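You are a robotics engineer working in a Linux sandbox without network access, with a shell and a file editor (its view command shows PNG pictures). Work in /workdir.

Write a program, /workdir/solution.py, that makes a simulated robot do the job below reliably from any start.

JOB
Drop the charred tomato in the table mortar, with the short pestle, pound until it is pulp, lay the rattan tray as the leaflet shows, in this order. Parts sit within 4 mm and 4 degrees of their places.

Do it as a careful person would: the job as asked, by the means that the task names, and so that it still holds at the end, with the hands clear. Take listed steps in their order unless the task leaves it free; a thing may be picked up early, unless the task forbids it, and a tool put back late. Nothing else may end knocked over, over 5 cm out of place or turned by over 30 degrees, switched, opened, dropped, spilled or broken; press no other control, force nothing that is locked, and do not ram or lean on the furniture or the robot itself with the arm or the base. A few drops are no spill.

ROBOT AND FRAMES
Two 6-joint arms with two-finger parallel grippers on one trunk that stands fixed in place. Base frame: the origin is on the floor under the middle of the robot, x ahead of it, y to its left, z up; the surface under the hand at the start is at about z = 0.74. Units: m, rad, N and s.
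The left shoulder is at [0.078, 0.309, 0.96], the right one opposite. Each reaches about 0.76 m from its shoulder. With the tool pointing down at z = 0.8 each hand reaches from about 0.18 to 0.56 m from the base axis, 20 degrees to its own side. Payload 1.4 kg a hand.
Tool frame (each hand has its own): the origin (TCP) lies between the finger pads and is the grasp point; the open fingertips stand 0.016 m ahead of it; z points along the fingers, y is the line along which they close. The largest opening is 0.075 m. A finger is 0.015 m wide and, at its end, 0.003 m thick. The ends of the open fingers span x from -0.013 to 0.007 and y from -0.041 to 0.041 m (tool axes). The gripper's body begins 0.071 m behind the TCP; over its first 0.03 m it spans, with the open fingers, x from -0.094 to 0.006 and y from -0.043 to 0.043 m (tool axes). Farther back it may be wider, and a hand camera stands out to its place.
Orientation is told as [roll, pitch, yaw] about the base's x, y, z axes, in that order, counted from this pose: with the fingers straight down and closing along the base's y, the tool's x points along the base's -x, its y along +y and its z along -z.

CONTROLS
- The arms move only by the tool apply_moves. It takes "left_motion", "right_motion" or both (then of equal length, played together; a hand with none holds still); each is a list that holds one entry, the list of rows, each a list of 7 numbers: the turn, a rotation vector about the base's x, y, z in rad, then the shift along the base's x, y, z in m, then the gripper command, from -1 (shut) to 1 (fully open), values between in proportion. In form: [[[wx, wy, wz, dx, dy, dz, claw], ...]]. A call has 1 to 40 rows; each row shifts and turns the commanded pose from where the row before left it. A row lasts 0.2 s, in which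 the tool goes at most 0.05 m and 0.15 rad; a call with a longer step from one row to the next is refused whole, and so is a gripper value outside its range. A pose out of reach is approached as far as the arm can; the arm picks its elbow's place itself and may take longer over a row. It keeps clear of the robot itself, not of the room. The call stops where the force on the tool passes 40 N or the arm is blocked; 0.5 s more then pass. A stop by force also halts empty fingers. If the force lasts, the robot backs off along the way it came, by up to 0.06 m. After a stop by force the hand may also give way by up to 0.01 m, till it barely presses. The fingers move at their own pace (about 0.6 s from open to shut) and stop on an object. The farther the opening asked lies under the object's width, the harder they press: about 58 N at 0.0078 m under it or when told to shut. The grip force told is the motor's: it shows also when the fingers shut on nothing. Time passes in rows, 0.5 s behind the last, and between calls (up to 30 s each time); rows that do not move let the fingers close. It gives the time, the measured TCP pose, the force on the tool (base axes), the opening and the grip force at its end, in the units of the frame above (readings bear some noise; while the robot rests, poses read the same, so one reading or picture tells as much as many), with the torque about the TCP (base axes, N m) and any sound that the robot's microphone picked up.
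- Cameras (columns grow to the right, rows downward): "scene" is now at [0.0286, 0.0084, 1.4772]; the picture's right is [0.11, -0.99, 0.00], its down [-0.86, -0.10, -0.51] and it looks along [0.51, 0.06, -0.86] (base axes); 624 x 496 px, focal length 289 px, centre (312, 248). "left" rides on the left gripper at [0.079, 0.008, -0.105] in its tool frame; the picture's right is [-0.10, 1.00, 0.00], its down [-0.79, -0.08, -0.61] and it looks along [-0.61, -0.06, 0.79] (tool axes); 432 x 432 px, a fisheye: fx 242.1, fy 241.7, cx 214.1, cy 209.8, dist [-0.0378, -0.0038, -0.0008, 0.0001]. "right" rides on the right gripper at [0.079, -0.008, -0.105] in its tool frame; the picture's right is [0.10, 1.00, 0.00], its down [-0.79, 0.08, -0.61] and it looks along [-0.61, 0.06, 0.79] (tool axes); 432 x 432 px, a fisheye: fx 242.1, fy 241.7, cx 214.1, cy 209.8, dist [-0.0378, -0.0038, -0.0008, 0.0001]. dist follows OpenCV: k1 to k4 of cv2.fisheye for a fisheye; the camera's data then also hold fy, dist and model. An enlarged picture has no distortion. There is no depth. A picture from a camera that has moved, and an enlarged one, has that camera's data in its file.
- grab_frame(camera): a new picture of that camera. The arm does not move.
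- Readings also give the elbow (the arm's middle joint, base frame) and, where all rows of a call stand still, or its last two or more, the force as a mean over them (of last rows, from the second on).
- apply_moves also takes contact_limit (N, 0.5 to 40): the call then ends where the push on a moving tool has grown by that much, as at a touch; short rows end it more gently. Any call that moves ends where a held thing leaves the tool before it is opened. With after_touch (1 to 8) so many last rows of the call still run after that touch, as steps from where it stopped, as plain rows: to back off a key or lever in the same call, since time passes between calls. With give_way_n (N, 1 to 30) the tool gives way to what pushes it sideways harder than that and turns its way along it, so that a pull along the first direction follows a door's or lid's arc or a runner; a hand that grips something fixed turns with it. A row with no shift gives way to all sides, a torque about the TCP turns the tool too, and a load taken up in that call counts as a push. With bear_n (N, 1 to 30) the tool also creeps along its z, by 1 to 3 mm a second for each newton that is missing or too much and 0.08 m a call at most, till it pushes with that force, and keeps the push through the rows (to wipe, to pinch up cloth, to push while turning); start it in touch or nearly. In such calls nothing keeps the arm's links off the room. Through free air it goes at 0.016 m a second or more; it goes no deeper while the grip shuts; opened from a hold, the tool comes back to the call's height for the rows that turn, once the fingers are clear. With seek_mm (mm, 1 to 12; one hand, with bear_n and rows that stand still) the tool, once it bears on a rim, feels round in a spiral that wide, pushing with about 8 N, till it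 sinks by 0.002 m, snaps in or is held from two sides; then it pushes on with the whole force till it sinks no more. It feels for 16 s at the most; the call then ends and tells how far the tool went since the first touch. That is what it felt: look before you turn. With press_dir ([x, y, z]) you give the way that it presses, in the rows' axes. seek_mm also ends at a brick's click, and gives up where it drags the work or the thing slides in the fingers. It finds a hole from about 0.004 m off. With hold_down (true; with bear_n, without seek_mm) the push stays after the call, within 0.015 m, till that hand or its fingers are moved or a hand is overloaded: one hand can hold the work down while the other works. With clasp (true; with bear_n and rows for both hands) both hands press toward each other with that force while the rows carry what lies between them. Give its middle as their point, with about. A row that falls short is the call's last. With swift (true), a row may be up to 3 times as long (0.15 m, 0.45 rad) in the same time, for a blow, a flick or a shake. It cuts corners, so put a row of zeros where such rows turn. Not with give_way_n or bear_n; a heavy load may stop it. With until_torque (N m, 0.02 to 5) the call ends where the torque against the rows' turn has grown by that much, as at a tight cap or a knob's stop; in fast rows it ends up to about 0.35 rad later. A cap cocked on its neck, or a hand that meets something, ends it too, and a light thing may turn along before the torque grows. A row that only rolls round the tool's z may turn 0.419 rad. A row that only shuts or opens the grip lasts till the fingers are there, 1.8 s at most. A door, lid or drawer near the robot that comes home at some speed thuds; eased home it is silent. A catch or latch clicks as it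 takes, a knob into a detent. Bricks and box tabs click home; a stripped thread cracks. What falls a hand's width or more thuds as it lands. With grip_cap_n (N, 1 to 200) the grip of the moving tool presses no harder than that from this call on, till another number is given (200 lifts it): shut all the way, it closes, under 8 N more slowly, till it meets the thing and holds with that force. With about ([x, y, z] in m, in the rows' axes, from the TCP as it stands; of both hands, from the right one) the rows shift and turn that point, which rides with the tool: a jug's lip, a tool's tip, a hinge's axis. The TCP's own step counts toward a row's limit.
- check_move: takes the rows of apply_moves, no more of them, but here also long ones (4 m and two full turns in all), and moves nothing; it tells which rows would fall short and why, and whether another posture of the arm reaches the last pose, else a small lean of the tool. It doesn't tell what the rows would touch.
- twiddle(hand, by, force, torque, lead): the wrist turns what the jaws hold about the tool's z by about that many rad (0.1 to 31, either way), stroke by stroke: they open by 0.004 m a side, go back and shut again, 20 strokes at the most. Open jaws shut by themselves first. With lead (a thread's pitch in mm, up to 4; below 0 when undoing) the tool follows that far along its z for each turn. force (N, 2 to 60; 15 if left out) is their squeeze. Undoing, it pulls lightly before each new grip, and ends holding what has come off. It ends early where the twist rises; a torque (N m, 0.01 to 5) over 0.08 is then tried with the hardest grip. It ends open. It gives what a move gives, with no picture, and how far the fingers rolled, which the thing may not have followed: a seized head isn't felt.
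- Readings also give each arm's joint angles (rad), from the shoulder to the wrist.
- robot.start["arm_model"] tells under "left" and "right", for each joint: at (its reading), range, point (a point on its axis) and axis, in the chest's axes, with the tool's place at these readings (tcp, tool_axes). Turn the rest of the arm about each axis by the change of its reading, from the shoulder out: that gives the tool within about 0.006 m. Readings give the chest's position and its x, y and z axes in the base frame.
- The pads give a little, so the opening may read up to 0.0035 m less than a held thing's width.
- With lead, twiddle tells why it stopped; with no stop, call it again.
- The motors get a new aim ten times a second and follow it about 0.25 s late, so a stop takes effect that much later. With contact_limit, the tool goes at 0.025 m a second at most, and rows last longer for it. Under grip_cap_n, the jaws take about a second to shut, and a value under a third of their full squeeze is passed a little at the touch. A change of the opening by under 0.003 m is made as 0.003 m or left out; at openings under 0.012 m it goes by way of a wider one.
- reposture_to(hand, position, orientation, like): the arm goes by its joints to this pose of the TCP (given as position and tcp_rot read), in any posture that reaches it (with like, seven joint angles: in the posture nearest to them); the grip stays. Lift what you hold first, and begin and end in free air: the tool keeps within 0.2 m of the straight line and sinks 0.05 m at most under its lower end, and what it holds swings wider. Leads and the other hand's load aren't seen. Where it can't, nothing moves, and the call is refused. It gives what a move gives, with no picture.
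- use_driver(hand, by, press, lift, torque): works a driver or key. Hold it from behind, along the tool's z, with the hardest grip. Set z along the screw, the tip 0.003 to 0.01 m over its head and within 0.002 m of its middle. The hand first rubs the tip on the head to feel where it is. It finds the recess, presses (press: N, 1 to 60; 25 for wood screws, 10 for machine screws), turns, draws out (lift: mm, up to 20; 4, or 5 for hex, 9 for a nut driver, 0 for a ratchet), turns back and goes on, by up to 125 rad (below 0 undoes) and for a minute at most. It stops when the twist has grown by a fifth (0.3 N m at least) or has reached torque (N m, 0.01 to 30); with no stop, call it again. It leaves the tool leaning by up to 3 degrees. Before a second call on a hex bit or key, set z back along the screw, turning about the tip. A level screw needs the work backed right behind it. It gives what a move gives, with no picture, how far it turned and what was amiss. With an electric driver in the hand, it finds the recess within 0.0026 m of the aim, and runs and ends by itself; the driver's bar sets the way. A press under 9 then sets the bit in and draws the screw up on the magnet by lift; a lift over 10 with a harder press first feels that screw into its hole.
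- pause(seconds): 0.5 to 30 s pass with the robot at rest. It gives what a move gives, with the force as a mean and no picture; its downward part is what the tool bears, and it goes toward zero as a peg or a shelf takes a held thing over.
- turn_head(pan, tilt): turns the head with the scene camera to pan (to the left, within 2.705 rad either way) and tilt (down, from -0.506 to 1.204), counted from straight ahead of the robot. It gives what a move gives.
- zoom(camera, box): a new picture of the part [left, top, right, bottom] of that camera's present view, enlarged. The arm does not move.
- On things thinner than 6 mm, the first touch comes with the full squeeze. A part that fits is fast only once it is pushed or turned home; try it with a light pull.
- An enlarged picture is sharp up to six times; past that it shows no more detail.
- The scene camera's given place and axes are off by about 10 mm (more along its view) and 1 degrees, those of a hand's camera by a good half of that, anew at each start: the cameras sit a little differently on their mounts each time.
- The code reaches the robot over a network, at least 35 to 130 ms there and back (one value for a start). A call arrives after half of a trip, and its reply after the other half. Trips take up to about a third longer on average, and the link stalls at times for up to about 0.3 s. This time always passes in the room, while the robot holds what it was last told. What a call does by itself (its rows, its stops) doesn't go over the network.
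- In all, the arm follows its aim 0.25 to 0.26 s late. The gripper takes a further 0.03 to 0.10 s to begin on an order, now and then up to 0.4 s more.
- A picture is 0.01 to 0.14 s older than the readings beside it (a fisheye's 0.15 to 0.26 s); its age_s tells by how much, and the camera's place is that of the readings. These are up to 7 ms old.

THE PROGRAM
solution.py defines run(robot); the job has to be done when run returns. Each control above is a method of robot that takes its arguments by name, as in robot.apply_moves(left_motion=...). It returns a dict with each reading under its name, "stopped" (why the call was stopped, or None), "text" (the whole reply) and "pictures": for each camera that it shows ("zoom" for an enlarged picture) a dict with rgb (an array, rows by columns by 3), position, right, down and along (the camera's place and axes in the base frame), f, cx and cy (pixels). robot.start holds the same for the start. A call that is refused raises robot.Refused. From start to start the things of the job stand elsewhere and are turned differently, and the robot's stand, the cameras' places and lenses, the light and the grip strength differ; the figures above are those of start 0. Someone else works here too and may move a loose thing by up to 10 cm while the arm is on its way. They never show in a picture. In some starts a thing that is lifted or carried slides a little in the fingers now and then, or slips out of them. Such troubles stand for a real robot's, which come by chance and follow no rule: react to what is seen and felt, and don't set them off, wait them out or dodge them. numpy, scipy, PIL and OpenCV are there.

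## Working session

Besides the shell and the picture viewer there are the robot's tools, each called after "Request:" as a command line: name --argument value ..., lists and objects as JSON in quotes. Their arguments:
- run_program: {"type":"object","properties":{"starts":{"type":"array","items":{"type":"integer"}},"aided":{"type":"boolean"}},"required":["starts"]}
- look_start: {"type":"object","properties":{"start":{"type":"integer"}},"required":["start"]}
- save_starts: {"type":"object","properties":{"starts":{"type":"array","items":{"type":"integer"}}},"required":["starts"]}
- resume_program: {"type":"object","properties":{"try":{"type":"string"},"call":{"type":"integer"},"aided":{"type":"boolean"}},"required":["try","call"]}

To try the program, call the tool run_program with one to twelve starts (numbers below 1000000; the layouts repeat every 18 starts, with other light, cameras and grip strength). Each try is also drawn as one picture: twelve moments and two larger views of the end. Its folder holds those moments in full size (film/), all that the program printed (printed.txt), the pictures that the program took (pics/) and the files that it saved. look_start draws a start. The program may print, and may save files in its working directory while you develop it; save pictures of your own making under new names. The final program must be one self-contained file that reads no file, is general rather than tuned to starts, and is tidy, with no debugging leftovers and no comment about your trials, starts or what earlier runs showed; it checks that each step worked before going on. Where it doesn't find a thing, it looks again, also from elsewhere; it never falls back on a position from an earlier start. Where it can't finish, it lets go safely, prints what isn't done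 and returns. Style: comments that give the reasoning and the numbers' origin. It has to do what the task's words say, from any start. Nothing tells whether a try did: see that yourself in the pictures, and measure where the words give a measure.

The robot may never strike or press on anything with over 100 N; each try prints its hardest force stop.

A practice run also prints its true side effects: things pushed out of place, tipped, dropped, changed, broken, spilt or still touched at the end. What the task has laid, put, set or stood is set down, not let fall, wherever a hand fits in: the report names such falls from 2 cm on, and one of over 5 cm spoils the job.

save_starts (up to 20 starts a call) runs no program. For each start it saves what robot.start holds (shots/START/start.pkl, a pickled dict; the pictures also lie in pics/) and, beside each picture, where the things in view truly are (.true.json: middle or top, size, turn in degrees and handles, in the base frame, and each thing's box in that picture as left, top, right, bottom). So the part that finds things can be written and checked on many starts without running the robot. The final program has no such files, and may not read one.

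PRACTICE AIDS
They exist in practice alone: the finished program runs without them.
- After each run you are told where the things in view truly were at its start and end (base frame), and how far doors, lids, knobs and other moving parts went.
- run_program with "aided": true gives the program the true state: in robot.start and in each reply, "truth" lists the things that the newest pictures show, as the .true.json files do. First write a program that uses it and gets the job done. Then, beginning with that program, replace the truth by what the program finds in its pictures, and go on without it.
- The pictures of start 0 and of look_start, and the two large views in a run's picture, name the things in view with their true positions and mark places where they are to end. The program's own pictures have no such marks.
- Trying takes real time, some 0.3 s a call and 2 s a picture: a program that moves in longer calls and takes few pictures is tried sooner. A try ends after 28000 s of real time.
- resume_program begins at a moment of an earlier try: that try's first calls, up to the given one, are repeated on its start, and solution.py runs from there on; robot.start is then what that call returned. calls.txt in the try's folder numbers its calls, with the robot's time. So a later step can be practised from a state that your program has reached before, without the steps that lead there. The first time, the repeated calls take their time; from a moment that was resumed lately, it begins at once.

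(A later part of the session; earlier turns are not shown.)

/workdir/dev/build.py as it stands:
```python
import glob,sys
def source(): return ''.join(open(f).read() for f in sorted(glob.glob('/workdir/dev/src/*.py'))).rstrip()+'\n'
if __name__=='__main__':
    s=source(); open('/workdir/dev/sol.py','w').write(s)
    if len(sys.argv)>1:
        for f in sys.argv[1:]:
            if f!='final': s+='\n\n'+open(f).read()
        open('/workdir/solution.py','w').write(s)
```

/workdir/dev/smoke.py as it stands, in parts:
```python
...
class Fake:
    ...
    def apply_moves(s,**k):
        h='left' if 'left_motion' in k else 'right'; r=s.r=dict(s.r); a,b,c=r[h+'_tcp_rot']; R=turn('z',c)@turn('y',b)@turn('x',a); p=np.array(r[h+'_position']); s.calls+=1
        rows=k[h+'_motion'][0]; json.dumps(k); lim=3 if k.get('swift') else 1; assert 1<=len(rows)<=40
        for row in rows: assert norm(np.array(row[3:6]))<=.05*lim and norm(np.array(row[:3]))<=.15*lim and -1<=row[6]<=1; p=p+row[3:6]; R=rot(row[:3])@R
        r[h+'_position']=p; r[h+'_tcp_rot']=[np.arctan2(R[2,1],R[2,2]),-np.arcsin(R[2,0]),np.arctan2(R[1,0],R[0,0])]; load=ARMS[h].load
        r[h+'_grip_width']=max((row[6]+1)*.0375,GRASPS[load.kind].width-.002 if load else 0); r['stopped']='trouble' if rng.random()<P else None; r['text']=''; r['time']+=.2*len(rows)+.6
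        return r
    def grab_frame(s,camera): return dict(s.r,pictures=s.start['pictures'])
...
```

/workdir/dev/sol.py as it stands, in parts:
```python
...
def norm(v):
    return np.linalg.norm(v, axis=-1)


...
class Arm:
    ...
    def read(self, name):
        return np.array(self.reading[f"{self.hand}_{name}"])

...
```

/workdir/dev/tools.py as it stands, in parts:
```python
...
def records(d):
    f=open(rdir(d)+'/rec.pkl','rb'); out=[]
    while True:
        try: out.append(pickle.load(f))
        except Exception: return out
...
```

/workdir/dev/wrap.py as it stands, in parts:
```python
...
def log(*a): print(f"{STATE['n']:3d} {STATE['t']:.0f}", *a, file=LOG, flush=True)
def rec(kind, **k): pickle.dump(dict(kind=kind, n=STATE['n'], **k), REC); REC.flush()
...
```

```bash
cd /workdir/dev; cat src/40_fit.py src/60_gripper.py
```

```text
# ---------------------------------------------------------------------------------------------
# Fitting outlines and the weave
# ---------------------------------------------------------------------------------------------

EDGE_WEIGHTS = np.float32([0.7, 2.5, 1.5])  # hue counts most, since shadows have edges too


def doubt(across, up, lean=1e-5, yaw=1e-5):
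    """Standard deviations of a pose, in the base's axes."""
    return np.array([across, across, up, lean, lean, yaw])


KNOWN = doubt(0.8 * MM, 0.5 * MM, 0.02)  # as the scene camera has measured it; no shape is perfect
STANDING = doubt(0.02, 0.01 * MM)        # upright on a known floor, anywhere near
EDGE_NOISE, SWELL = 0.5, 0.2             # pixels, of one edge point and of a whole outline's width


def visible_outline(view, thing, others=()):
    """The outline's points that nothing hides, their pixels, and the normals in the picture."""
    points, tangents, outward = thing.outline(view.p)
    pixels = view.project(points)
    normals = unit(view.project(points + 1e-5 * tangents) - pixels)[:, ::-1] * [-1, 1]
    normals *= np.sign(((view.project(points + 1e-5 * outward) - pixels) * normals).sum(1))[:, None]
    seen = view.shows(pixels)
    blockers = [thing] + [t for t in others if t is not thing]
    way = first_hit(blockers, view.p, view.rays((pixels + 1.5 * normals)[seen]))
    seen[seen] = way > norm(points[seen] - view.p) - 6 * MM
    return points[seen], pixels[seen], normals[seen]


def mostly_hidden(view, thing, others):
    return len(visible_outline(view, thing, others)[0]) < 0.3 * len(visible_outline(view, thing)[0])


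def find_edges(view, kind, pixels, normals, reach):
    """The offset along each normal to the material's edge, and whether there is one."""
    steps = np.arange(-reach - 2, reach + 2.01, 0.5)
    sideways = np.arange(-2, 3)[:, None, None] * normals[:, ::-1] * [-1, 1]
    places = (pixels + sideways)[:, :, None] + normals[:, None] * steps[:, None]
    tone, rgb = sample(view.tones, places).mean(0), sample(view.rgb, places).mean(0)
    steps = steps[4:-4]
    inside, outside = (tone[:, :-8] + tone[:, 2:-6]) / 2, (tone[:, 8:] + tone[:, 6:-2]) / 2
    strength = norm((inside - outside) * EDGE_WEIGHTS) * view.shows(places[2, :, 4:-4])
    strength /= 1 + (hue_gap(tone[:, :-8], kind) / 0.2) ** 2
    best = (strength * np.exp(-0.5 * (steps / reach) ** 2)).argmax(1)
    # Logarithms would drag a blurred edge to its dark side, so it is centred on plain values.
    weight = norm(rgb[:, 2:-6] - rgb[:, 6:-2]) ** 3 * (abs(steps - steps[best, None]) < 1.6)
    offsets = (weight * steps).sum(1) / (weight.sum(1) + 1e-9)
    return offsets, strength[np.arange(len(best)), best] > 0.1


def support(view, thing, others=()):
    """The share of the thing's visible outline that the picture bears out."""
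    points, pixels, normals = visible_outline(view, thing, others)
    if len(points) < 10:
        return 0.0
    # The tomato is no true solid of revolution: its radius varies by 2.5 mm either way.
    slack = (3 if thing.kind == "tomato" else 0.4) * MM
    allowed = 0.7 + slack * view.focal[0] / norm(thing.middle - view.p)
    offsets, found = find_edges(view, thing.kind, pixels, normals, np.ceil(allowed + 2))
    return np.mean(found & (abs(offsets) < allowed))


def cover(view, thing, others=()):
    """The share of the thing's visible surface that has its material's hue."""
    points = thing.p + thing.shape.skin(150) @ thing.axes.T
    points += 0.15 * (thing.middle - points)
    pixels, rays = view.project(points), unit(points - view.p)
    hidden = first_hit([t for t in others if t is not thing], view.p, rays)
    seen = view.shows(pixels) & (thing.hit(view.p, rays) < hidden)
    matching = hue_gap(sample(view.tones, pixels[seen]), thing.kind) == 0
    if thing.kind == "mortar":  # its shaded side is too dark to have a hue
        matching |= sample(view.rgb, pixels[seen]).max(1) < 25
    return matching.sum() / max(seen.sum(), 10)


def likeness(view, thing, others=()):
    """From 0 to 1.  Up to half of the tomato's skin is charred and has no telling hue."""
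    coloured = 0.5 if thing.kind == "tomato" else 0.9
    return min(support(view, thing, others), cover(view, thing, others) / coloured)


def fit(views, doubts, others=(), reaches=(6, 3, 2), camera=None, marks=None):
    """Shifts things, and the camera if wanted, till the outlines lie on the pictures' edges.

    views share one camera pose.  doubts maps each thing to how well its pose is known.  others
    only hide.  camera is (pivot, doubt).  marks are (points, pixels) known in the first view.
    Returns the covariance of the camera's shift and turn about the pivot.
    """
    pivot, camera_doubt = camera or (views[0].p, doubt(1e-6, 1e-6, 1e-6, 1e-6))
    # Light and background make an outline seem a little wider or narrower.  That is a seventh
    # unknown for each thing, lest it be taken for a change of distance.
    prior = np.concatenate([np.r_[d, SWELL] for d in (camera_doubt, *doubts.values())]) ** -2.0
    total, information = np.zeros(len(prior)), np.diag(prior)

    def equations(pull, points, k=None, thing=None):
        rows = np.zeros((len(points), len(prior)))
        rows[:, :6] = -np.hstack([pull, np.cross(points - pivot, pull)])
        if thing is not None:
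            rows[:, 7 * k:7 * k + 6] = np.hstack([pull, np.cross(points - thing.hinge, pull)])
            rows[:, 7 * k + 6] = 1
        return rows

    for reach in reaches:
        rows, gaps, weights = [], [], []
        for view in views:
            for k, thing in enumerate(doubts, 1):
                points, pixels, normals = visible_outline(view, thing, {*doubts, *others})
                if len(points) == 0:
                    continue
                offsets, found = find_edges(view, thing.kind, pixels, normals, reach)
                pull = (normals[:, None] @ view.slopes(points))[:, 0]
                rows.append(equations(pull, points, k, thing))
                gaps.append(offsets)
                # Points nearer together than 20 pixels share their errors.
                spacing = thing.shape.step * view.focal[0] / norm(points - view.p)
                weights.append(found * np.minimum(1, spacing / 20))
        if marks is not None:
            points, pixels = marks
            rows.append(equations(views[0].slopes(points).reshape(-1, 3), points.repeat(2, 0)))
            gaps.append((pixels - views[0].project(points)).ravel())
            weights.append(np.full(pixels.size, 2.0))
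        if not rows:
            break
        rows, gaps, weights = np.vstack(rows), np.concatenate(gaps), np.concatenate(weights)
        step = np.zeros(len(prior))
        # Edges that disagree with the rest lose their weight by and by.
        for scale in np.array([4, 1, 0.5, 0.3, 0.3, 0.3]) * reach:
            weighted = rows.T * (weights / EDGE_NOISE ** 2 / (1 + ((gaps - rows @ step) / scale) ** 2))
            information = weighted @ rows + np.diag(prior)
            step = np.linalg.solve(information, weighted @ gaps - prior * total)
        step[6::7] = 0
        total += step
        for view in views:
            view.p = pivot + step[:3] + rot(step[3:6]) @ (view.p - pivot)
            view.axes = rot(step[3:6]) @ view.axes
        for thing, change in zip(doubts, step.reshape(-1, 7)[1:, :6]):
            thing.p = thing.hinge + change[:3] + rot(change[3:]) @ (thing.p - thing.hinge)
            thing.axes = rot(change[3:]) @ thing.axes
    return np.linalg.inv(information)[:6, :6]


def likely_places(view, kind, feet, others=(), axes=np.eye(3), count=6):
    """Of the candidate foot positions, those where colour and edges best suggest such a thing."""
    shape = SHAPES[kind]
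    matching = (hue_gap(view.tones, kind) == 0) * view.open
    feet = feet[view.shows(view.project(feet + axes[:, 2] * shape.height / 2))]
    skin = shape.skin(12)
    skin = (skin + 0.25 * (UP * shape.height / 2 - skin)) @ axes.T
    colour = sample(matching, view.project(feet[:, None] + skin)).mean(1)
    feet, colour = feet[colour > 0.3], colour[colour > 0.3]
    for other in others:
        apart = other.distance(feet[:, None] + skin).min(1) > -MM
        feet, colour = feet[apart], colour[apart]
    smooth = blur(view.tones * EDGE_WEIGHTS, 1.5)
    score = np.zeros(len(feet))
    # An outline hardly changes within 6 cm, so one serves for all candidates in such a cell.
    cells = np.floor(feet[:, :2] / 0.06) @ [1, 1000]
    for cell in np.unique(cells):
        group = np.flatnonzero(cells == cell)
        thing = Thing(kind, feet[group].mean(0), axes)
        points, _, normals = visible_outline(view, thing)
        every = len(points) // 50 + 1
        pixels, normals = view.project(feet[group, None] + points[::every] - thing.p), normals[::every]
        contrast = norm(sample(smooth, pixels - 2 * normals) - sample(smooth, pixels + 2 * normals))
        score[group] = np.minimum(contrast, 0.5).sum(1) / max(len(normals), 20) * colour[group]
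    places = []
    while len(places) < count and score.max(initial=0) > 0:
        places.append(feet[score.argmax()])
        score[norm(feet - places[-1]) < 0.6 * shape.radius] = 0
    return places


def candidates(view, kind, feet, others=(), pose_doubt=STANDING, axes=np.eye(3), count=5):
    """Things of this kind fitted at the likeliest of the feet.  Most of them won't be real."""
    things = [Thing(kind, p, axes) for p in likely_places(view, kind, feet, others, axes, count)]
    for thing in things:
        fit([view], {thing: pose_doubt}, others)
    return things


class Weave:
    """The rattan tray's floor seen from above: a pattern in which a camera can place itself."""
    GRAIN, PATCH, HALF = 0.7 * MM, 14, 300  # a pixel; half a patch and half the map in pixels

    def __init__(self, view, tray, things):
        across = np.arange(-self.HALF, self.HALF) * self.GRAIN
        self.tray, self.grid = tray, lattice(across, across, [TRAY_FLOOR]).reshape(len(across), -1, 3)
        self.pattern, self.mask = self.flatten(view, things)
        spots = lattice(*[np.arange(-200, 201, 20)] * 2)
        self.spots = spots[norm(spots) * self.GRAIN < 0.148] + self.HALF

    def flatten(self, view, things):
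        """The floor as a map, and where it shows.  Only fine detail is kept, which shade spares."""
        floor = self.tray.p + self.grid @ self.tray.axes.T
        pixels, coarse = view.project(floor), floor[2::5, 2::5] - view.p
        way = first_hit(things, view.p, unit(coarse).reshape(-1, 3)).reshape(len(coarse), -1)
        free = np.float32(way > norm(coarse) - MM).repeat(5, 0).repeat(5, 1)
        mask = cv2.erode(free * view.shows(pixels), np.ones((5, 5)))
        grey = np.log(sample(view.rgb[..., :2].mean(2), pixels) + 10)
        shade = blur(grey * mask, 4) / (blur(mask, 4) + 1e-6)
        return (blur(grey, 0.9) - shade).clip(-0.2, 0.2) * mask, mask

    def marks(self, view, things, reach):
        """Points of the floor and their pixels, looked for within reach; None if too few."""
        reach, half = int(reach / self.GRAIN), self.PATCH
        pattern, mask = self.flatten(view, things)
        sums = ((pattern, self.pattern), (pattern ** 2, self.mask), (mask, self.pattern ** 2),
                (mask, self.mask))
        enough, pairs = 0.4 * (2 * half + 1) ** 2, []

        def window(image, spot, size):
            return image[spot[0] - size:spot[0] + size + 1, spot[1] - size:spot[1] + size + 1]

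        for spot in self.spots:
            if (window(mask, spot, half) * window(self.mask, spot, half)).sum() < enough:
                continue
            product, here, there, shared = (
                cv2.matchTemplate(window(a, spot, half + reach), window(b, spot, half), cv2.TM_CCORR)
                for a, b in sums)
            match = product / np.sqrt(abs(here * there) + 1e-6) * np.minimum(1, shared / enough)
            i, j = np.unravel_index(match.argmax(), match.shape)
            if match[i, j] > 0.55 and 0 < min(i, j) and max(i, j) < 2 * reach:
                peak = [k + (a - c) / (2 * (a - 2 * b + c) - 1e-9) for k, (a, b, c) in
                        ((i, match[i - 1:i + 2, j]), (j, match[i, j - 1:j + 2]))]
                point = self.grid[tuple(spot)]
                pairs.append((point, point + np.r_[np.subtract(peak, reach), 0] * self.GRAIN))
        if len(pairs) < 8:
            return None
        points, found = self.tray.p + np.array(pairs).transpose(1, 0, 2) @ self.tray.axes.T
        # The weave nearly repeats, so only matches that agree on one plane are kept.
        agree = np.ravel(cv2.findHomography(points[:, :2], found[:, :2], cv2.RANSAC, MM)[1]) == 1
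        return (points[agree], view.project(found[agree])) if agree.sum() >= 8 else None


# ---------------------------------------------------------------------------------------------
# The gripper, in the tool frame: from its stated sizes and its outline in the hand camera.
# Tables are in mm, and a finger's y counts from its pad outward.
# ---------------------------------------------------------------------------------------------

FULL_OPENING = 0.075
FINGER_SKYLINE = MM * np.array([(-55.7, 2.5, -40), (-7.4, -0.7, 13.1), (4.2, 0.1, 16.7),
                                (6.3, 3.0, 15.2), (4.8, 3.4, 7.9), (6, 13.7, -30)])
FINGER_HULL = MM * np.array([(7, 0, 14), (7, 4, 14), (2, 0, 17), (2, 4, 17), (-7, 0, 14),
                             (-55, 0, -38), (-80, 0, -72), (7, 0, -72), (7, 21, -72),
                             (3, 19, -35), (-30, 30, -50), (-30, 32, -72), (-10, 32, -90)])
PALM = MM * np.array([-50, 0, -35])  # the camera sees only the gripper's body below this point


def gripper_spheres(opening):
    """Spheres that fill the gripper: centres, radii, and the room that each should be given."""
    spheres = []
    for z in (14.5, 10, 5, 0, -6, -13, -21, -30, -42, -58):
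        radius = np.interp(z, [-45, -30, 8, 16], [22, 13.7, 3.4, 3]) / 2
        back = np.interp(z, [-71, -40, 13], [-85, -56, -7.4])
        y = opening / MM / 2 + radius
        spheres += [(x, side * y, z, radius, 2 + radius / 3) for side in (1, -1)
                    for x in np.linspace(back + radius, 6 - radius, 4)]
    spheres += [(x, y, -87, 18, 7) for x in (-78, -44, -10) for y in (-32, 0, 32)]    # palm
    spheres += [(-44, 0, -125, 34, 7), (-44, 0, -170, 45, 7)]                         # motor, wrist
    spheres += [(15, 0, -135, 15, 7), (50, 0, -128, 15, 7), (88, 0, -117, 25, 7)]     # camera
    spheres = np.array(spheres) * MM
    return spheres[:, :3], spheres[:, 3], spheres[:, 4]


def gaps(points, things):
    """How far each point is from the table and the things."""
    gap = points[..., 2] - TABLE - MAT_FLOOR
    flat = points.reshape(-1, 3)
    low, high = flat.min(0), flat.max(0)
    for solid in (solid for thing in things for solid in thing.solids()):
        if norm(solid.middle - solid.middle.clip(low, high)) < solid.size + 0.06:
            gap = np.minimum(gap, solid.distance(points))
    return gap


def carried_along(points, p, axes):
    """Points of the tool frame at each of the tool's poses."""
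    return p[..., None, :] + points @ np.swapaxes(axes, -1, -2)


def mask_gripper(view, opening):
    """Strikes the gripper from a view that is posed in the tool frame."""
    for side in (1, -1):
        corners = (FINGER_HULL + [0, opening / 2, 0]) * [1, side, 1]
        hull = cv2.convexHull(np.round(view.project(corners)).astype(np.int32))
        cv2.fillPoly(view.open, [hull], 0)
        cv2.polylines(view.open, [hull], True, 0, 9)
    view.open[int(view.project(PALM)[1]):] = 0


def mask_rings(view, tray):
    """Strikes the tray's rings from a view: they can pass for the edge of a part held over them."""
    circle = heading(np.linspace(0, 2 * np.pi, 60))
    for ring in tray.solids()[1:]:
        for radius, height in ring.shape.profile[1:-1]:
            pixels = view.project(ring.p + radius * circle + height * UP)
            cv2.polylines(view.open, [np.round(pixels).astype(np.int32)], True, 0, 5)


def find_mount(views, opening):
    """Where the camera sits on the tool, from the dark fingers' edges in its pictures.

    The views are posed at the nominal mount.  Their mean blurs away what is behind the fingers.
    """
    view = views[0]
    light = blur(np.mean([v.rgb.max(2) for v in views], 0), 0.6)
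    along = np.r_[np.linspace(0.05, 0.95, 14), 1.5, 2.4, 2.5, 2.6, 3.5, np.linspace(4.05, 4.95, 14)]
    sides = np.diff(FINGER_SKYLINE, axis=0)[along.astype(int)]
    points = FINGER_SKYLINE[along.astype(int)] + sides * (along % 1)[:, None] + [0, opening / 2, 0]
    points, sides = np.vstack([points, points * [1, -1, 1]]), np.vstack([sides, sides * [-1, 1, -1]])
    normals = unit(view.project(points + 1e-3 * sides) - view.project(points))[:, ::-1] * [1, -1]

    slope = np.dstack(np.gradient(blur(np.log(light + 10), 1.5))[::-1])
    shifts = MM * lattice(np.arange(-16, 17), np.arange(-16, 17), np.arange(-33, 34, 3)) @ view.axes.T
    rise = (sample(slope, view.project(points - shifts[:, None])) * normals).sum(2)
    start, axes = view.p, view.axes
    spread = np.array([0.006, 0.006, 0.006, 0.007, 0.007, 0.007])

    def pixels(change):
        view.p, view.axes = start + change[:3], rot(change[3:]) @ axes
        return view.project(points)

    def misfit(change, edges):
        off = ((pixels(change) - edges) * normals).sum(1) / 0.3
        return np.r_[np.sign(off) * np.sqrt(2 * np.log1p(off ** 2 / 2)), change / spread]

    change = np.r_[shifts[rise.clip(-0.02, 0.06).sum(1).argmax()], 0, 0, 0]
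    for reach in (5, 3, 2):
        steps, at = np.arange(-reach - 1, reach + 1.01, 0.25), pixels(change)
        levels = sample(light, at[:, None] + normals[:, None] * steps[:, None])
        jump, steps = levels[:, 8:] - levels[:, :-8], steps[4:-4]
        best = steps[(jump / (levels[:, :-8] + 10)).argmax(1)]
        weight = np.maximum(jump, 0) ** 3 * (abs(steps - best[:, None]) < 1.6) + 1e-9
        edges = at + normals * (weight @ steps / weight.sum(1))[:, None]
        change = least_squares(misfit, change, x_scale=spread, args=(edges,)).x
    pixels(change)
    return view.p, view.axes
```

```bash
cd /workdir/runs; for d in 0*; do if grep -q "left the tool" $d/log.txt 2>/dev/null; then echo "== $d"; grep -E "PICK| PUT|SETBACK stopped.*left the tool|LOST|NEW" $d/log.txt | grep -B2 -A1 "left the tool" | cut -c1-150; fi; done; ls -d 0* | wc -l
```

```text
== 008_start0
== 008_start3
== 010_start0
321 476 PICK right rice ball [ 369.  -367.6  745. ] tilt 15
328 497  PUT [ 389.3 -194.8  745. ]
329 500 SETBACK stopped in row 8 (right hand): the held thing left the tool; the commanded pose is now the measured one
333 503  PUT [ 389.3 -194.8  745. ]
355 530 PICK left rice ball [ 371.8 -303.9  745. ] tilt 54
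365 550 SETBACK stopped in row 5 (left hand): the held thing left the tool; the commanded pose is now the measured one
365 550  PUT [359.3 -89.8 740. ]
== 012_start20
330 544  PUT [627.2  62.  820.5]
340 568  PUT [ 503.7 -361.3  745. ]
365 602 SETBACK stopped in row 4 (right hand): the held thing left the tool; the commanded pose is now the measured one
369 606 PICK right rice ball [ 413.8 -357.7  745. ] tilt 51
== 012_start22
424 598 PICK left basket [467.4 348.8 745. ] tilt 27
432 613  PUT [589.4  59.1 808.5]
433 617 SETBACK stopped in row 7 (left hand): the held thing left the tool; the commanded pose is now the measured one
438 622 review NEW basket [483.1 352.  745. ] 0
== 012_start24
450 726 PICK right rice ball [ 474.7 -352.7  745. ] tilt 15
459 754  PUT [ 402.4 -190.3  745. ]
485 788 SETBACK stopped in row 3 (right hand): the held thing left the tool; the commanded pose is now the measured one
489 792 PICK left rice ball [ 397.9 -192.7  745. ] tilt 36
== 012_start26
386 615 PICK right rice ball [ 359.5 -377.8  745. ] tilt 15
393 629  PUT [401.  -45.8 820.5]
394 632 SETBACK stopped in row 6 (right hand): the held thing left the tool; the commanded pose is now the measured one
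399 636 review NEW rice ball [ 357.4 -361.3  745. ] 0
== 016_start25
341 541 PICK right rice ball [ 410.  -400.6  745. ] tilt 42
350 556  PUT [581.1   2.9 820.5]
351 561 SETBACK stopped in row 8 (right hand): the held thing left the tool; the commanded pose is now the measured one
356 566 review NEW rice ball [ 393.9 -401.1  745. ] 0
356 566 PICK right rice ball [ 393.9 -401.1  745. ] tilt 42
362 582 SETBACK stopped in row 5 (right hand): the held thing left the tool; the commanded pose is now the measured one
367 588 review NEW rice ball [ 385.3 -399.4  745. ] 0
66
```

View /workdir/runs/016_start25/film.png

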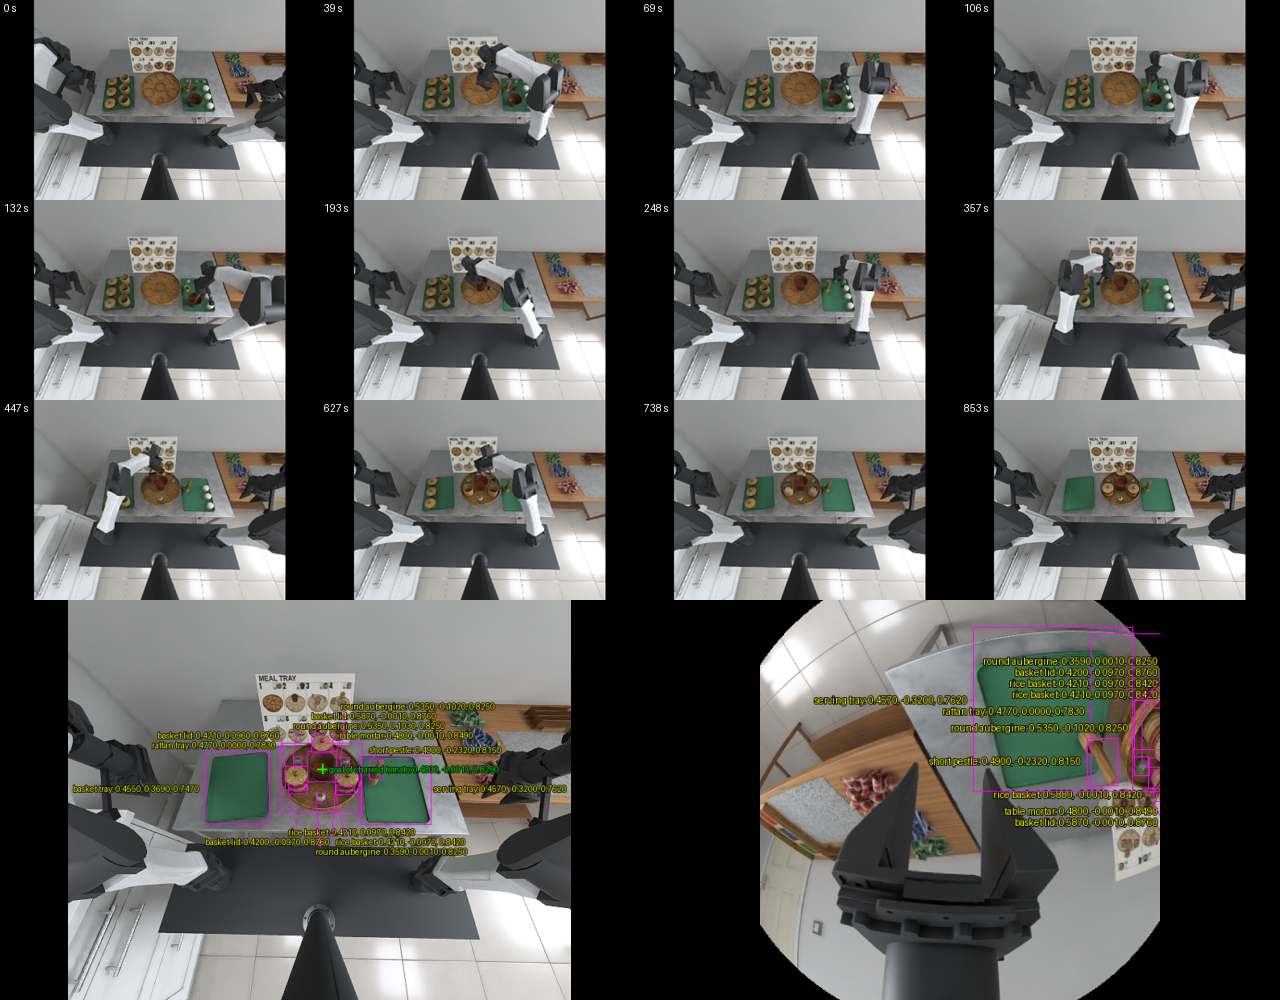

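```bash
cd /workdir/runs; awk '$1>=341 && $1<=400' 016_start25/log.txt | cut -c1-170; cat ../dev/b2.py; cd ../dev; python b2.py "rice ball" 016_start25 | cut -c1-250
```

```text
341 541 review basket [-0.4 -1.3 -0. ]
341 541 DONE basket [ 0.8 -1.6 -0. ]
341 541 PICK right rice ball [ 410.  -400.6  745. ] tilt 42
343 546   look [ 0.2  0.3 -0.5] [-0.   0.1 -0. ]
343 546   sight rice ball [-0.2 -0.2  0. ]
343 546   settle 0 [0.6 0.1 7.6] [0.6 0.1 7.6] ang 0.2
345 549   look [-0.2  0.5  0.4] [-0.   0.1  0.1]
347 551   settle 2 [-0.5  2.1 -0.3] [ 0.3  1.  -0.1] ang 0.2
347 551   gripped w 72.4 f 0.1
350 556   gripped w 51.2 f 4.3
350 556   look [ 0.   0.7 -0.5] [-0.   0.   0.1] held [-0.3  0.7  2.4] [-0.  0.  0.] lean 1.8
350 556  PUT [581.1   2.9 820.5]
351 561   !! stopped in row 8 (right hand): the held thing left the tool; the commanded pose is now the measured one ['heard: thud', 'stopped in row 8 (right hand): the h
351 561 SETBACK stopped in row 8 (right hand): the held thing left the tool; the commanded pose is now the measured one
352 563 SETBACK the rice ball is not between the fingers
356 566 review NEW rice ball [ 393.9 -401.1  745. ] 0
356 566 PICK right rice ball [ 393.9 -401.1  745. ] tilt 42
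358 573   look [ 0.3 -0.1 -0.3] [-0.1  0.1  0. ]
358 573   sight rice ball [-0.1 -0.2  0. ]
358 573   settle 0 [ 1.9 -0.5  7.1] [ 1.9 -0.5  7.1] ang 0.3
360 575   look [-0.1  0.4  0.3] [-0.   0.   0.1]
360 575   settle 0 [-0.7  0.3  0.3] [-0.7  0.3  0.3] ang 0.2
360 575   gripped w 72.1 f 0.0
362 582   !! stopped in row 5 (right hand): the held thing left the tool; the commanded pose is now the measured one ['stopped in row 5 (right hand): the held thing left 
362 582 SETBACK stopped in row 5 (right hand): the held thing left the tool; the commanded pose is now the measured one
363 584 SETBACK the rice ball is not between the fingers
367 588 review NEW rice ball [ 385.3 -399.4  745. ] 0
367 588 PICK right rice ball [ 494.9 -400.3  745. ] tilt 42
369 595   look [ 0.4 -0.2 -0. ] [ 0. -0.  0.]
369 595   sight rice ball [-0.3 -0.2  0. ]
369 595   settle 0 [-0.5  1.   7.5] [-0.5  1.   7.5] ang 0.3
371 597   look [-0.3  0.8  0.6] [-0.1 -0.1  0. ]
372 598   settle 1 [1.1 0.2 1.6] [-0.2  0.1 -0.3] ang 0.4
372 598   gripped w 71.9 f 0.1
375 603   gripped w 51.3 f 7.5
375 603   look [-0.1 -0.1 -0.8] [-0.  0. -0.] held [-2.  -0.2  0.8] [ 0.  0. -0.] lean 1.5
375 603  PUT [581.1   2.9 820.5]
377 610   gripped w 51.3 f 6.9
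377 610   look [ 0.3 -0.6  0.2] [-0.   0.1 -0.1] held [ 0.4  0.  -1.1] [-0.  0.  0.] lean 1.0
377 610   sight basket [-0.2 -0.6  0. ]
377 610   drift 0.26
379 612   gripped w 51.3 f 7.5
379 612   look [ 0.6 -0.7  0.4] [ 0.1  0.1 -0. ] held [-0.1  0.   0.4] [-0. -0.  0.] lean 0.1
379 612   sight basket [0.4 0.3 0. ]
379 612   settle 0 [ 0.5 -0.8 -1.7] [ 0.5 -0.8 -1.7] ang 0.2
384 617   lower 5 [ 0.2  0.6 -0.4] F [1.9 0.3 0.2]
385 617   glance [-0.   1.2 -0.1] [0.  0.  0.1]
390 623   settle 5 [0.1 1.9 3.5] [-0.8 -0.1 -1.1] ang 0.4
391 623   glance [-0.4 -0.3 -0.7] [ 0.  -0.1  0.1]
393 625   settle 2 [-1.1 -0.3 -1.8] [ 0.6 -0.4  1.1] ang 0.3
394 625   glance [-0.8  1.4  0.2] [-0.1  0.1  0. ]
396 628   settle 2 [-0.2  0.9  1.2] [-0.6  0.   0.6] ang 0.3
396 628   release off [-0.6  0.  30.6] lean 0.3 F [ 0.2  1.3 -0.4]
from ev import *
f=lambda v:'('+','.join('%.1f'%(x*1e3) for x in v)+')'
kind=sys.argv[1]
for d in sorted(sum([glob.glob(f'/workdir/runs/{a}*') for a in sys.argv[2:]],[])):
  R=records(d); F=frame(R); st=None; line=''; calls={r['n']:r for r in R if r['kind']=='call'}
  for r in R:
    if r['kind']=='look':
        if not(r['arm']['hold'] and r['arm']['hold'][0]==kind):
            if line: print(line)
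            line=''; st=None; continue
        st=r['arm']; p,ax=r['pose']; Rz=turn('z',azimuth_of(ax)); h=Thing(*st['hold']); h0=Thing(*r['before']['arm']['hold'])
        tr,tilt=true_mid(calls[r['n']],kind,p+ax@mid(h),F)
        if not line: line=f"{d[23:]} {r['n']} {st['hand'][0]}{np.degrees(np.arccos(-ax[2,2])):.0f} pre{f((tr-p-ax@mid(h0))@Rz)}"
        line+=f" {'*' if norm(h.p-h0.p)>1e-5 else ''}{f((tr-p-ax@mid(h))@Rz)}"
    if r['kind']=='call' and st and st['hand']+'_motion' in r['args']:
        m=np.array(r['args'][st['hand']+'_motion'][0])
        if m[0,6]>-1 or r['reply']['stopped']: st=None; line+=last; continue
        a=Arm.__new__(Arm); a.__dict__.update(st); a.reading=r['reply']; p,ax=a.pose(); h=Thing(*st['hold']); e=p+ax@mid(h); tr,tilt=true_mid(r,h.kind,e,F); last=f" end{f((tr-e)@Rz)}"Traceback (most recent call last):
  File "/workdir/dev/b2.py", line 17, in <module>
    if m[0,6]>-1 or r['reply']['stopped']: st=None; line+=last; continue
                                                          ^^^^
NameError: name 'last' is not defined. Did you mean: 'list'?
```

```bash
cd /workdir/dev; cat > /tmp/g.py <<'EOF'
from tools import *
R=records('016_start25')
for r in R:
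    if r['kind']=='call' and (346<=r['n']<=352 or 359<=r['n']<=363 or 372<=r['n']<=380):
        o=r['reply']; m=r['args'].get('right_motion'); 
        print(r['n'],r['name'],'%.1f'%o['time'],np.array(o['right_position'])*1e3,'w %.1f f %.1f'%(o['right_grip_width']*1e3,o['right_grip_force']), len(m[0]) if m else '', (np.array(m[0])[:,5]*1e3).round(0) if m and len(m[0])<12 else '', [ (x['centre'],x['tilt']) for x in (o.get('truth') or {'things':[]})['things'] if 'ball' in x['name'] and abs(x['centre'][0]-0.41)<0.04] if isinstance(o.get('truth'),dict) else [ (x['centre'],x['tilt']) for x in (o.get('truth') or []) if 'ball' in x['name'] and abs(x['centre'][0]-0.41)<0.04])
EOF
PYTHONPATH=. python /tmp/g.py; cd ../runs; for d in 01[2-6]*; do echo -n "$d: "; awk '/PICK/{k=$5 $6} /gripped/ && k ~ /^riceball/ && $5<60 && !seen[NR]{ if(last!=n) {printf "%s/%s ", $5,$7; last=n} } /PICK/{n++}' $d/log.txt; echo; done 2>/dev/null | grep "/"
```

```text
012_start20: 51.6/8.0 51.6/8.6 51.6/7.5 51.2/3.3 
012_start22: 51.7/7.3 52.2/5.6 52.6/4.7 
012_start24: 51.5/3.2 52.0/8.0 51.1/5.7 51.3/5.1 
012_start25: 51.2/5.1 51.2/6.1 51.7/7.4 
012_start26: 50.7/5.5 51.5/3.8 52.3/6.3 52.0/8.3 
012_start29: 52.1/7.3 52.1/6.8 51.5/8.7 
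012_start31: 51.7/4.9 51.3/6.9 51.0/7.6 
014_start18: 51.8/5.3 52.1/5.6 51.2/7.1 51.2/5.7 
014_start19: 51.1/6.9 51.4/2.2 51.8/7.2 
014_start21: 51.2/4.6 51.8/3.6 51.2/6.5 
014_start23: 51.5/4.1 51.9/3.8 52.4/5.8 
014_start27: 50.2/7.5 52.2/4.6 51.2/5.2 
014_start28: 51.8/7.4 51.4/7.0 51.4/8.2 53.2/2.9 
014_start30: 50.5/7.6 52.2/7.6 51.3/4.8 51.6/6.7 
014_start32: 51.4/7.3 52.3/7.4 51.4/5.9 51.8/7.5 
014_start33: 52.0/7.2 52.0/7.7 52.2/6.3 
014_start34: 51.2/4.4 51.7/4.1 53.1/3.0 
015_start25: 51.2/4.3 
015_start27: 51.9/7.2 
015_start28: 53.2/2.6 
015_start34: 51.2/3.9 
015_start35: 52.1/8.3 
015_start36: 51.7/7.5 
015_start37: 50.9/7.8 
015_start38: 51.9/8.4 
015_start39: 51.2/6.8 
015_start40: 52.1/4.7 
016_start25: 51.2/4.3 51.3/7.5 51.2/3.9 52.0/7.6 
016_start27: 51.3/9.0 51.7/7.6 50.8/6.5 
016_start28: 51.8/8.3 52.2/6.1 51.8/8.7 52.2/7.8 
016_start34: 50.8/7.3 51.6/5.4 53.1/2.7 
016_start41: 51.7/5.6 51.7/3.8 52.5/6.0 
016_start42: 51.4/6.7 51.4/3.5 50.8/7.4 51.7/5.3 
016_start43: 51.8/3.3 51.8/3.8 51.8/4.4 
016_start44: 51.5/4.3 51.1/8.1 51.8/8.0 Traceback (most recent call last):
  File "/tmp/g.py", line 1, in <module>
    from tools import *
  File "/workdir/dev/tools.py", line 4, in <module>
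    import sol
  File "/workdir/dev/sol.py", line 12, in <module>
    import cv2
ModuleNotFoundError: No module named 'cv2'
```

```bash
cd /workdir/dev; sed -i '1i import sys; sys.path.insert(0,"/workdir/dev")' /tmp/g.py; python /tmp/g.py; sed -n 372,378p /workdir/runs/016_start25/calls.txt | cut -c1-200; grep -l -i "dent" /workdir/runs/*/*.txt | head
```

```text
346 apply_moves 550.0 [ 410.4 -403.5  778.6] w 72.4 f 0.0 2 [0. 0.] [([0.417, -0.405, 0.767], 0)]
347 apply_moves 551.0 [ 411.7 -403.8  779.3] w 72.4 f 0.1 2 [0. 0.] [([0.417, -0.405, 0.767], 0)]
348 apply_moves 554.5 [ 412.3 -404.3  779.7] w 51.2 f 4.1 8 [0. 0. 0. 0. 0. 0. 0. 0.] [([0.418, -0.404, 0.767], 0)]
349 apply_moves 556.1 [ 406.7 -404.5  808.2] w 51.2 f 4.3 5 [ 5. 13. 13.  5.  0.] [([0.411, -0.404, 0.795], 2)]
372 598.2 s apply_moves
373 601.8 s apply_moves
374 603.4 s apply_moves
375 603.5 s grab_frame
376 610.0 s apply_moves
377 610.0 s grab_frame
378 611.9 s apply_movesTraceback (most recent call last):
  File "/tmp/g.py", line 7, in <module>
    print(r['n'],r['name'],'%.1f'%o['time'],np.array(o['right_position'])*1e3,'w %.1f f %.1f'%(o['right_grip_width']*1e3,o['right_grip_force']), len(m[0]) if m else '', (np.array(m[0])[:,5]*1e3).round(0) if m and len(m[0])<12 else '', [ (x['centre'],x['tilt']) for x in (o.get('truth') or {'things':[]})['things'] if 'ball' in x['name'] and abs(x['centre'][0]-0.41)<0.04] if isinstance(o.get('truth'),dict) else [ (x['centre'],x['tilt']) for x in (o.get('truth') or []) if 'ball' in x['name'] and abs(x['centre'][0]-0.41)<0.04])
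                                  ~^^^^^^^^
KeyError: 'time'
```

```bash
cd /workdir; cat > solution.py <<'EOF'
def run(robot):
    def go(claw, n, dz=0.0, **k):
        r = robot.apply_moves(right_motion=[[[0,0,0,0,0,dz,claw]]*n], **k)
        print(claw, k, r["right_grip_width"], r["right_grip_force"], r["stopped"])
    print(robot.start["right_grip_width"], robot.start["right_grip_force"])
    for cap in (2, 3, 2.5, 4, 12, 25, 200, 3, 3):
        go(0.7, 3)
        go(-1, 8, grip_cap_n=cap)
    go(0.9, 3); go(0.9, 5, 0.02)
    robot.grab_frame(camera="right")
EOF
```

```text
(no output)
```

Request:
resume_program --try "016_start25" --call 373 --aided true

```text
start 25: the program ran to its end; ended at 643 s after 21 calls; force stops 0; side effects: none; picture: runs/017_start25/film.png
truly, at the start (base frame, m): charred tomato middle [0.502, -0.315, 0.761], turned -70.0 degrees; table mortar middle [0.362, -0.27, 0.786], turned -90.0 degrees; short pestle middle [0.492, -0.232, 0.815], turned -90.0 degrees; rattan tray middle [0.477, 0.0, 0.783], turned -90.0 degrees; rice basket middle [0.354, 0.292, 0.779], turned -81.0 degrees; sticky rice ball middle [0.332, -0.405, 0.767], turned -90.0 degrees; basket lid middle [0.335, 0.41, 0.771], turned -81.0 degrees; round aubergine middle [0.585, -0.405, 0.762], turned -90.0 degrees; rice basket middle [0.465, 0.309, 0.779], turned -81.0 degrees; sticky rice ball middle [0.417, -0.405, 0.767], turned -90.0 degrees; basket lid middle [0.446, 0.428, 0.771], turned -81.0 degrees; round aubergine middle [0.585, -0.33, 0.762], turned -90.0 degrees; rice basket middle [0.576, 0.327, 0.779], turned -81.0 degrees; sticky rice ball middle [0.502, -0.405, 0.767], turned -90.0 degrees; basket lid middle [0.557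, 0.446, 0.771], turned -81.0 degrees; round aubergine middle [0.585, -0.255, 0.762], turned -90.0 degrees
truly, at the end (base frame, m): charred tomato middle [-15.854, 11.694, -99.984], turned -85.0 degrees; table mortar middle [0.48, -0.001, 0.849], turned -37.0 degrees; short pestle middle [0.49, -0.232, 0.815], turned -90.0 degrees; rattan tray middle [0.477, 0.0, 0.783], turned -90.0 degrees; rice basket middle [0.421, 0.097, 0.842], turned -107.0 degrees; sticky rice ball middle [0.332, -0.405, 0.767], turned -90.0 degrees; basket lid middle [0.335, 0.41, 0.771], turned -81.0 degrees; round aubergine middle [0.535, 0.103, 0.825], turned -4.0 degrees; rice basket middle [0.589, -0.002, 0.842], turned -100.0 degrees; sticky rice ball middle [0.393, -0.404, 0.767], turned -92.0 degrees; basket lid middle [0.446, 0.428, 0.771], turned -81.0 degrees; round aubergine middle [0.535, -0.102, 0.825], turned -63.0 degrees; rice basket middle [0.42, -0.098, 0.842], turned -133.0 degrees; sticky rice ball middle [0.502, -0.405, 0.767], turned -90.0 degrees; basket lid middle [0.557, 0.446, 0.771], turned -81.0 degrees; round aubergine middle [0.359, 0.001, 0.825], turned -56.0 degrees
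0.0513 7.3
0.7 {} 0.0632 0.1 None
-1 {'grip_cap_n': 2} 0.0517 5.4 None
0.7 {} 0.0636 0.0 None
-1 {'grip_cap_n': 3} 0.0517 4.9 None
0.7 {} 0.0636 0.0 None
-1 {'grip_cap_n': 2.5} 0.0517 5.3 None
0.7 {} 0.0636 0.0 None
-1 {'grip_cap_n': 4} 0.0517 5.3 None
0.7 {} 0.0636 0.1 None
-1 {'grip_cap_n': 12} 0.0512 8.6 None
0.7 {} 0.0641 0.1 None
-1 {'grip_cap_n': 25} 0.0498 23.1 None
0.7 {} 0.0638 0.0 None
-1 {'grip_cap_n': 200} 0.0486 50.7 None
0.7 {} 0.0638 0.2 None
-1 {'grip_cap_n': 3} 0.0517 5.5 None
0.7 {} 0.0638 0.1 None
-1 {'grip_cap_n': 3} 0.0517 4.8 None
0.9 {} 0.0716 0.0 None
0.9 {} 0.0716 0.0 None
```

```bash
cd /workdir/dev; python build.py wrap.py; cat > /tmp/g.py <<'EOF'
import sys; sys.path.insert(0,"/workdir/dev")
from tools import *
for d in sorted(glob.glob('/workdir/runs/0*')):
    if not os.path.exists(d+'/rec.pkl') or not os.path.exists(d+'/log.txt') or 'left the tool' not in open(d+'/log.txt').read(): continue
    C=[r for r in records(d) if r['kind']=='call' and r['name']=='apply_moves']
    for k,r in enumerate(C):
        if r['reply'].get('stopped') and 'left the tool' in r['reply']['stopped']:
            h='left' if 'left_motion' in r['args'] else 'right'; m=np.array(r['args'][h+'_motion'][0])
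            print(d[14:],r['n'],r['reply']['stopped'][:18],'rows',len(m),'maxstep %.0f'%(norm(m[:,3:6]).max()*1e3),[('%.1f'%(c['reply'][h+'_grip_width']*1e3),c['reply'][h+'_grip_force'],round(c['reply'][h+'_position'][2]*1e3)) for c in C[k-3:k+1]], 'tilt %.0f'%np.degrees(C[k-1]['reply'][h+'_tcp_rot'][1]))
EOF
python /tmp/g.py
```

```text
008_start0 261 stopped in row 4 ( rows 18 maxstep 39 [('56.0', 0.1, 830), ('56.0', 0.1, 829), ('51.4', 17.8, 828), ('30.8', 0.1, 910)] tilt -24
008_start3 238 stopped in row 4 ( rows 8 maxstep 0 [('56.1', 0.1, 825), ('56.1', 0.1, 822), ('56.1', 0.1, 823), ('36.3', 8.7, 825)] tilt -15
010_start0 329 stopped in row 8 ( rows 10 maxstep 36 [('71.7', 0.1, 781), ('51.4', 3.2, 779), ('51.4', 3.0, 810), ('39.5', 0.1, 847)] tilt -12
010_start0 365 stopped in row 5 ( rows 5 maxstep 13 [('71.7', 0.1, 787), ('71.7', 0.0, 790), ('51.4', 4.9, 791), ('35.7', 0.1, 826)] tilt -55
012_start20 365 stopped in row 4 ( rows 6 maxstep 15 [('50.8', 4.7, 799), ('56.8', 0.0, 802), ('46.8', 5.8, 803), ('45.8', 0.0, 837)] tilt -56
012_start22 433 stopped in row 7 ( rows 32 maxstep 40 [('23.2', 0.0, 803), ('4.5', 27.2, 802), ('4.6', 27.0, 835), ('0.0', 40.2, 986)] tilt -27
012_start24 485 stopped in row 3 ( rows 6 maxstep 15 [('49.3', 4.3, 796), ('57.2', 0.0, 797), ('45.2', 4.9, 800), ('44.3', 0.1, 822)] tilt -16
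012_start26 394 stopped in row 6 ( rows 19 maxstep 39 [('72.3', 0.0, 788), ('52.3', 5.5, 786), ('52.3', 6.3, 817), ('31.0', 0.1, 935)] tilt -17
016_start25 351 stopped in row 8 ( rows 28 maxstep 39 [('72.4', 0.1, 779), ('51.2', 4.1, 780), ('51.2', 4.3, 808), ('23.5', 0.0, 961)] tilt -40
016_start25 362 stopped in row 5 ( rows 5 maxstep 13 [('72.1', 0.1, 823), ('72.1', 0.0, 780), ('50.8', 6.1, 778), ('20.9', 0.1, 814)] tilt -42
```

```bash
cd /workdir/runs; grep -E "blow|redness" 016_start41/log.txt | cut -c1-100; for d in 016*; do echo -n "$d: "; grep -c blow $d/log.txt | tr '\n' ' '; grep redness $d/log.txt | awk '{printf "%s ", $4}'; grep blow $d/log.txt | tail -3 | sed 's/.*blow \[\([^]]*\)\].*/\1/' | awk '{printf "z%s ", $3}'; echo; done; cd ../dev; cat show.py; grep -nE "sight mortar|redness" ../runs/016_start41/log.txt | cut -c1-60
```

```text
 60 96 redness 31
 76 120   blow [ 1.2  0.9 46.4] [1.3 1.1 8.2]
 79 123   blow [ 5.3  2.1 47.1] [-0.8 -0.7  6.8]
 81 126   blow [ 4.6  2.  46.8] [1.2 0.  9.9]
 84 129   blow [ 4.9  0.5 47.4] [-0.6 -0.6  8. ]
 86 131   blow [ 3.9  1.5 46.5] [ 1.3 -0.3 11.1]
 89 134   blow [ 1.6  0.2 38.8] [ 0.4  0.7 -0.1]
 92 137   blow [-0.1  1.1 26. ] [ 0.5 -0.8 -0.2]
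 94 139   blow [ 1.1  1.5 18.2] [0.8 0.7 2.2]
115 164 redness 97
016_start25: 7 33 101 z46.8 z34.8 z22.2 
016_start27: 8 27 90 z38.6 z27.4 z21.4 
016_start28: 9 39 118 z38. z27. z22.5 
016_start34: 8 31 97 z38.1 z24.4 z20.5 
016_start41: 8 31 97 z38.8 z26. z18.2 
016_start42: 8 36 113 z37. z25.9 z21.7 
016_start43: 8 33 95 z36.1 z24.9 z20.4 
016_start44: 7 30 93 z46.9 z36.5 z21.4 
"""show.py scale cols run:n[,n..] ..."""
from tools import *
scale=float(sys.argv[1]); ims=[]
for arg in sys.argv[3:]:
    d,ns=arg.split(':'); R=records(d)
    for n in ns.split(','):
        raw=n.endswith('r'); n=int(n.rstrip('r'))
        r=[r for r in R if r['kind']=='look' and r['n']==n]; rv=[r for r in R if r['kind']=='review' and r['first']<=n<=r['n']]
        if r and not raw: a,v=look_view(d,R,r[0]); im=overlay(v,a.table.things,scale,a.load)[:int(340*scale)]
        elif rv and not raw: T=table_from(d,R,rv[0],rv[0]['table'],n); v=T.picture(); im=overlay(v,T.things,scale*.692)
        else:
            im=npic(d,n)['rgb']; k=scale*432/im.shape[1]; im=cv2.resize(im,None,fx=k,fy=k,interpolation=cv2.INTER_CUBIC if k>1 else cv2.INTER_AREA)[:int(343*scale)]
        ims.append(label(im,n))
mont(ims,int(sys.argv[2]))
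17: 40 76   sight mortar [-0.3  0.   0. ]
20: 42 78   sight mortar [ 0.1 -0.   0. ]
28: 60 96 redness 31
40: 74 117   sight mortar [-0.4  0.3  0. ]
49: 82 126   sight mortar [0.2 0.1 0. ]
58: 90 134   sight mortar [-0.2 -0.3  0. ]
74:115 164 redness 97
77:117 169   sight mortar [-0.2  0.5  0. ]
```

```bash
cd /workdir/dev; python show.py 1 3 016_start41:60r,115r,117r
```

```text
(no output)
```

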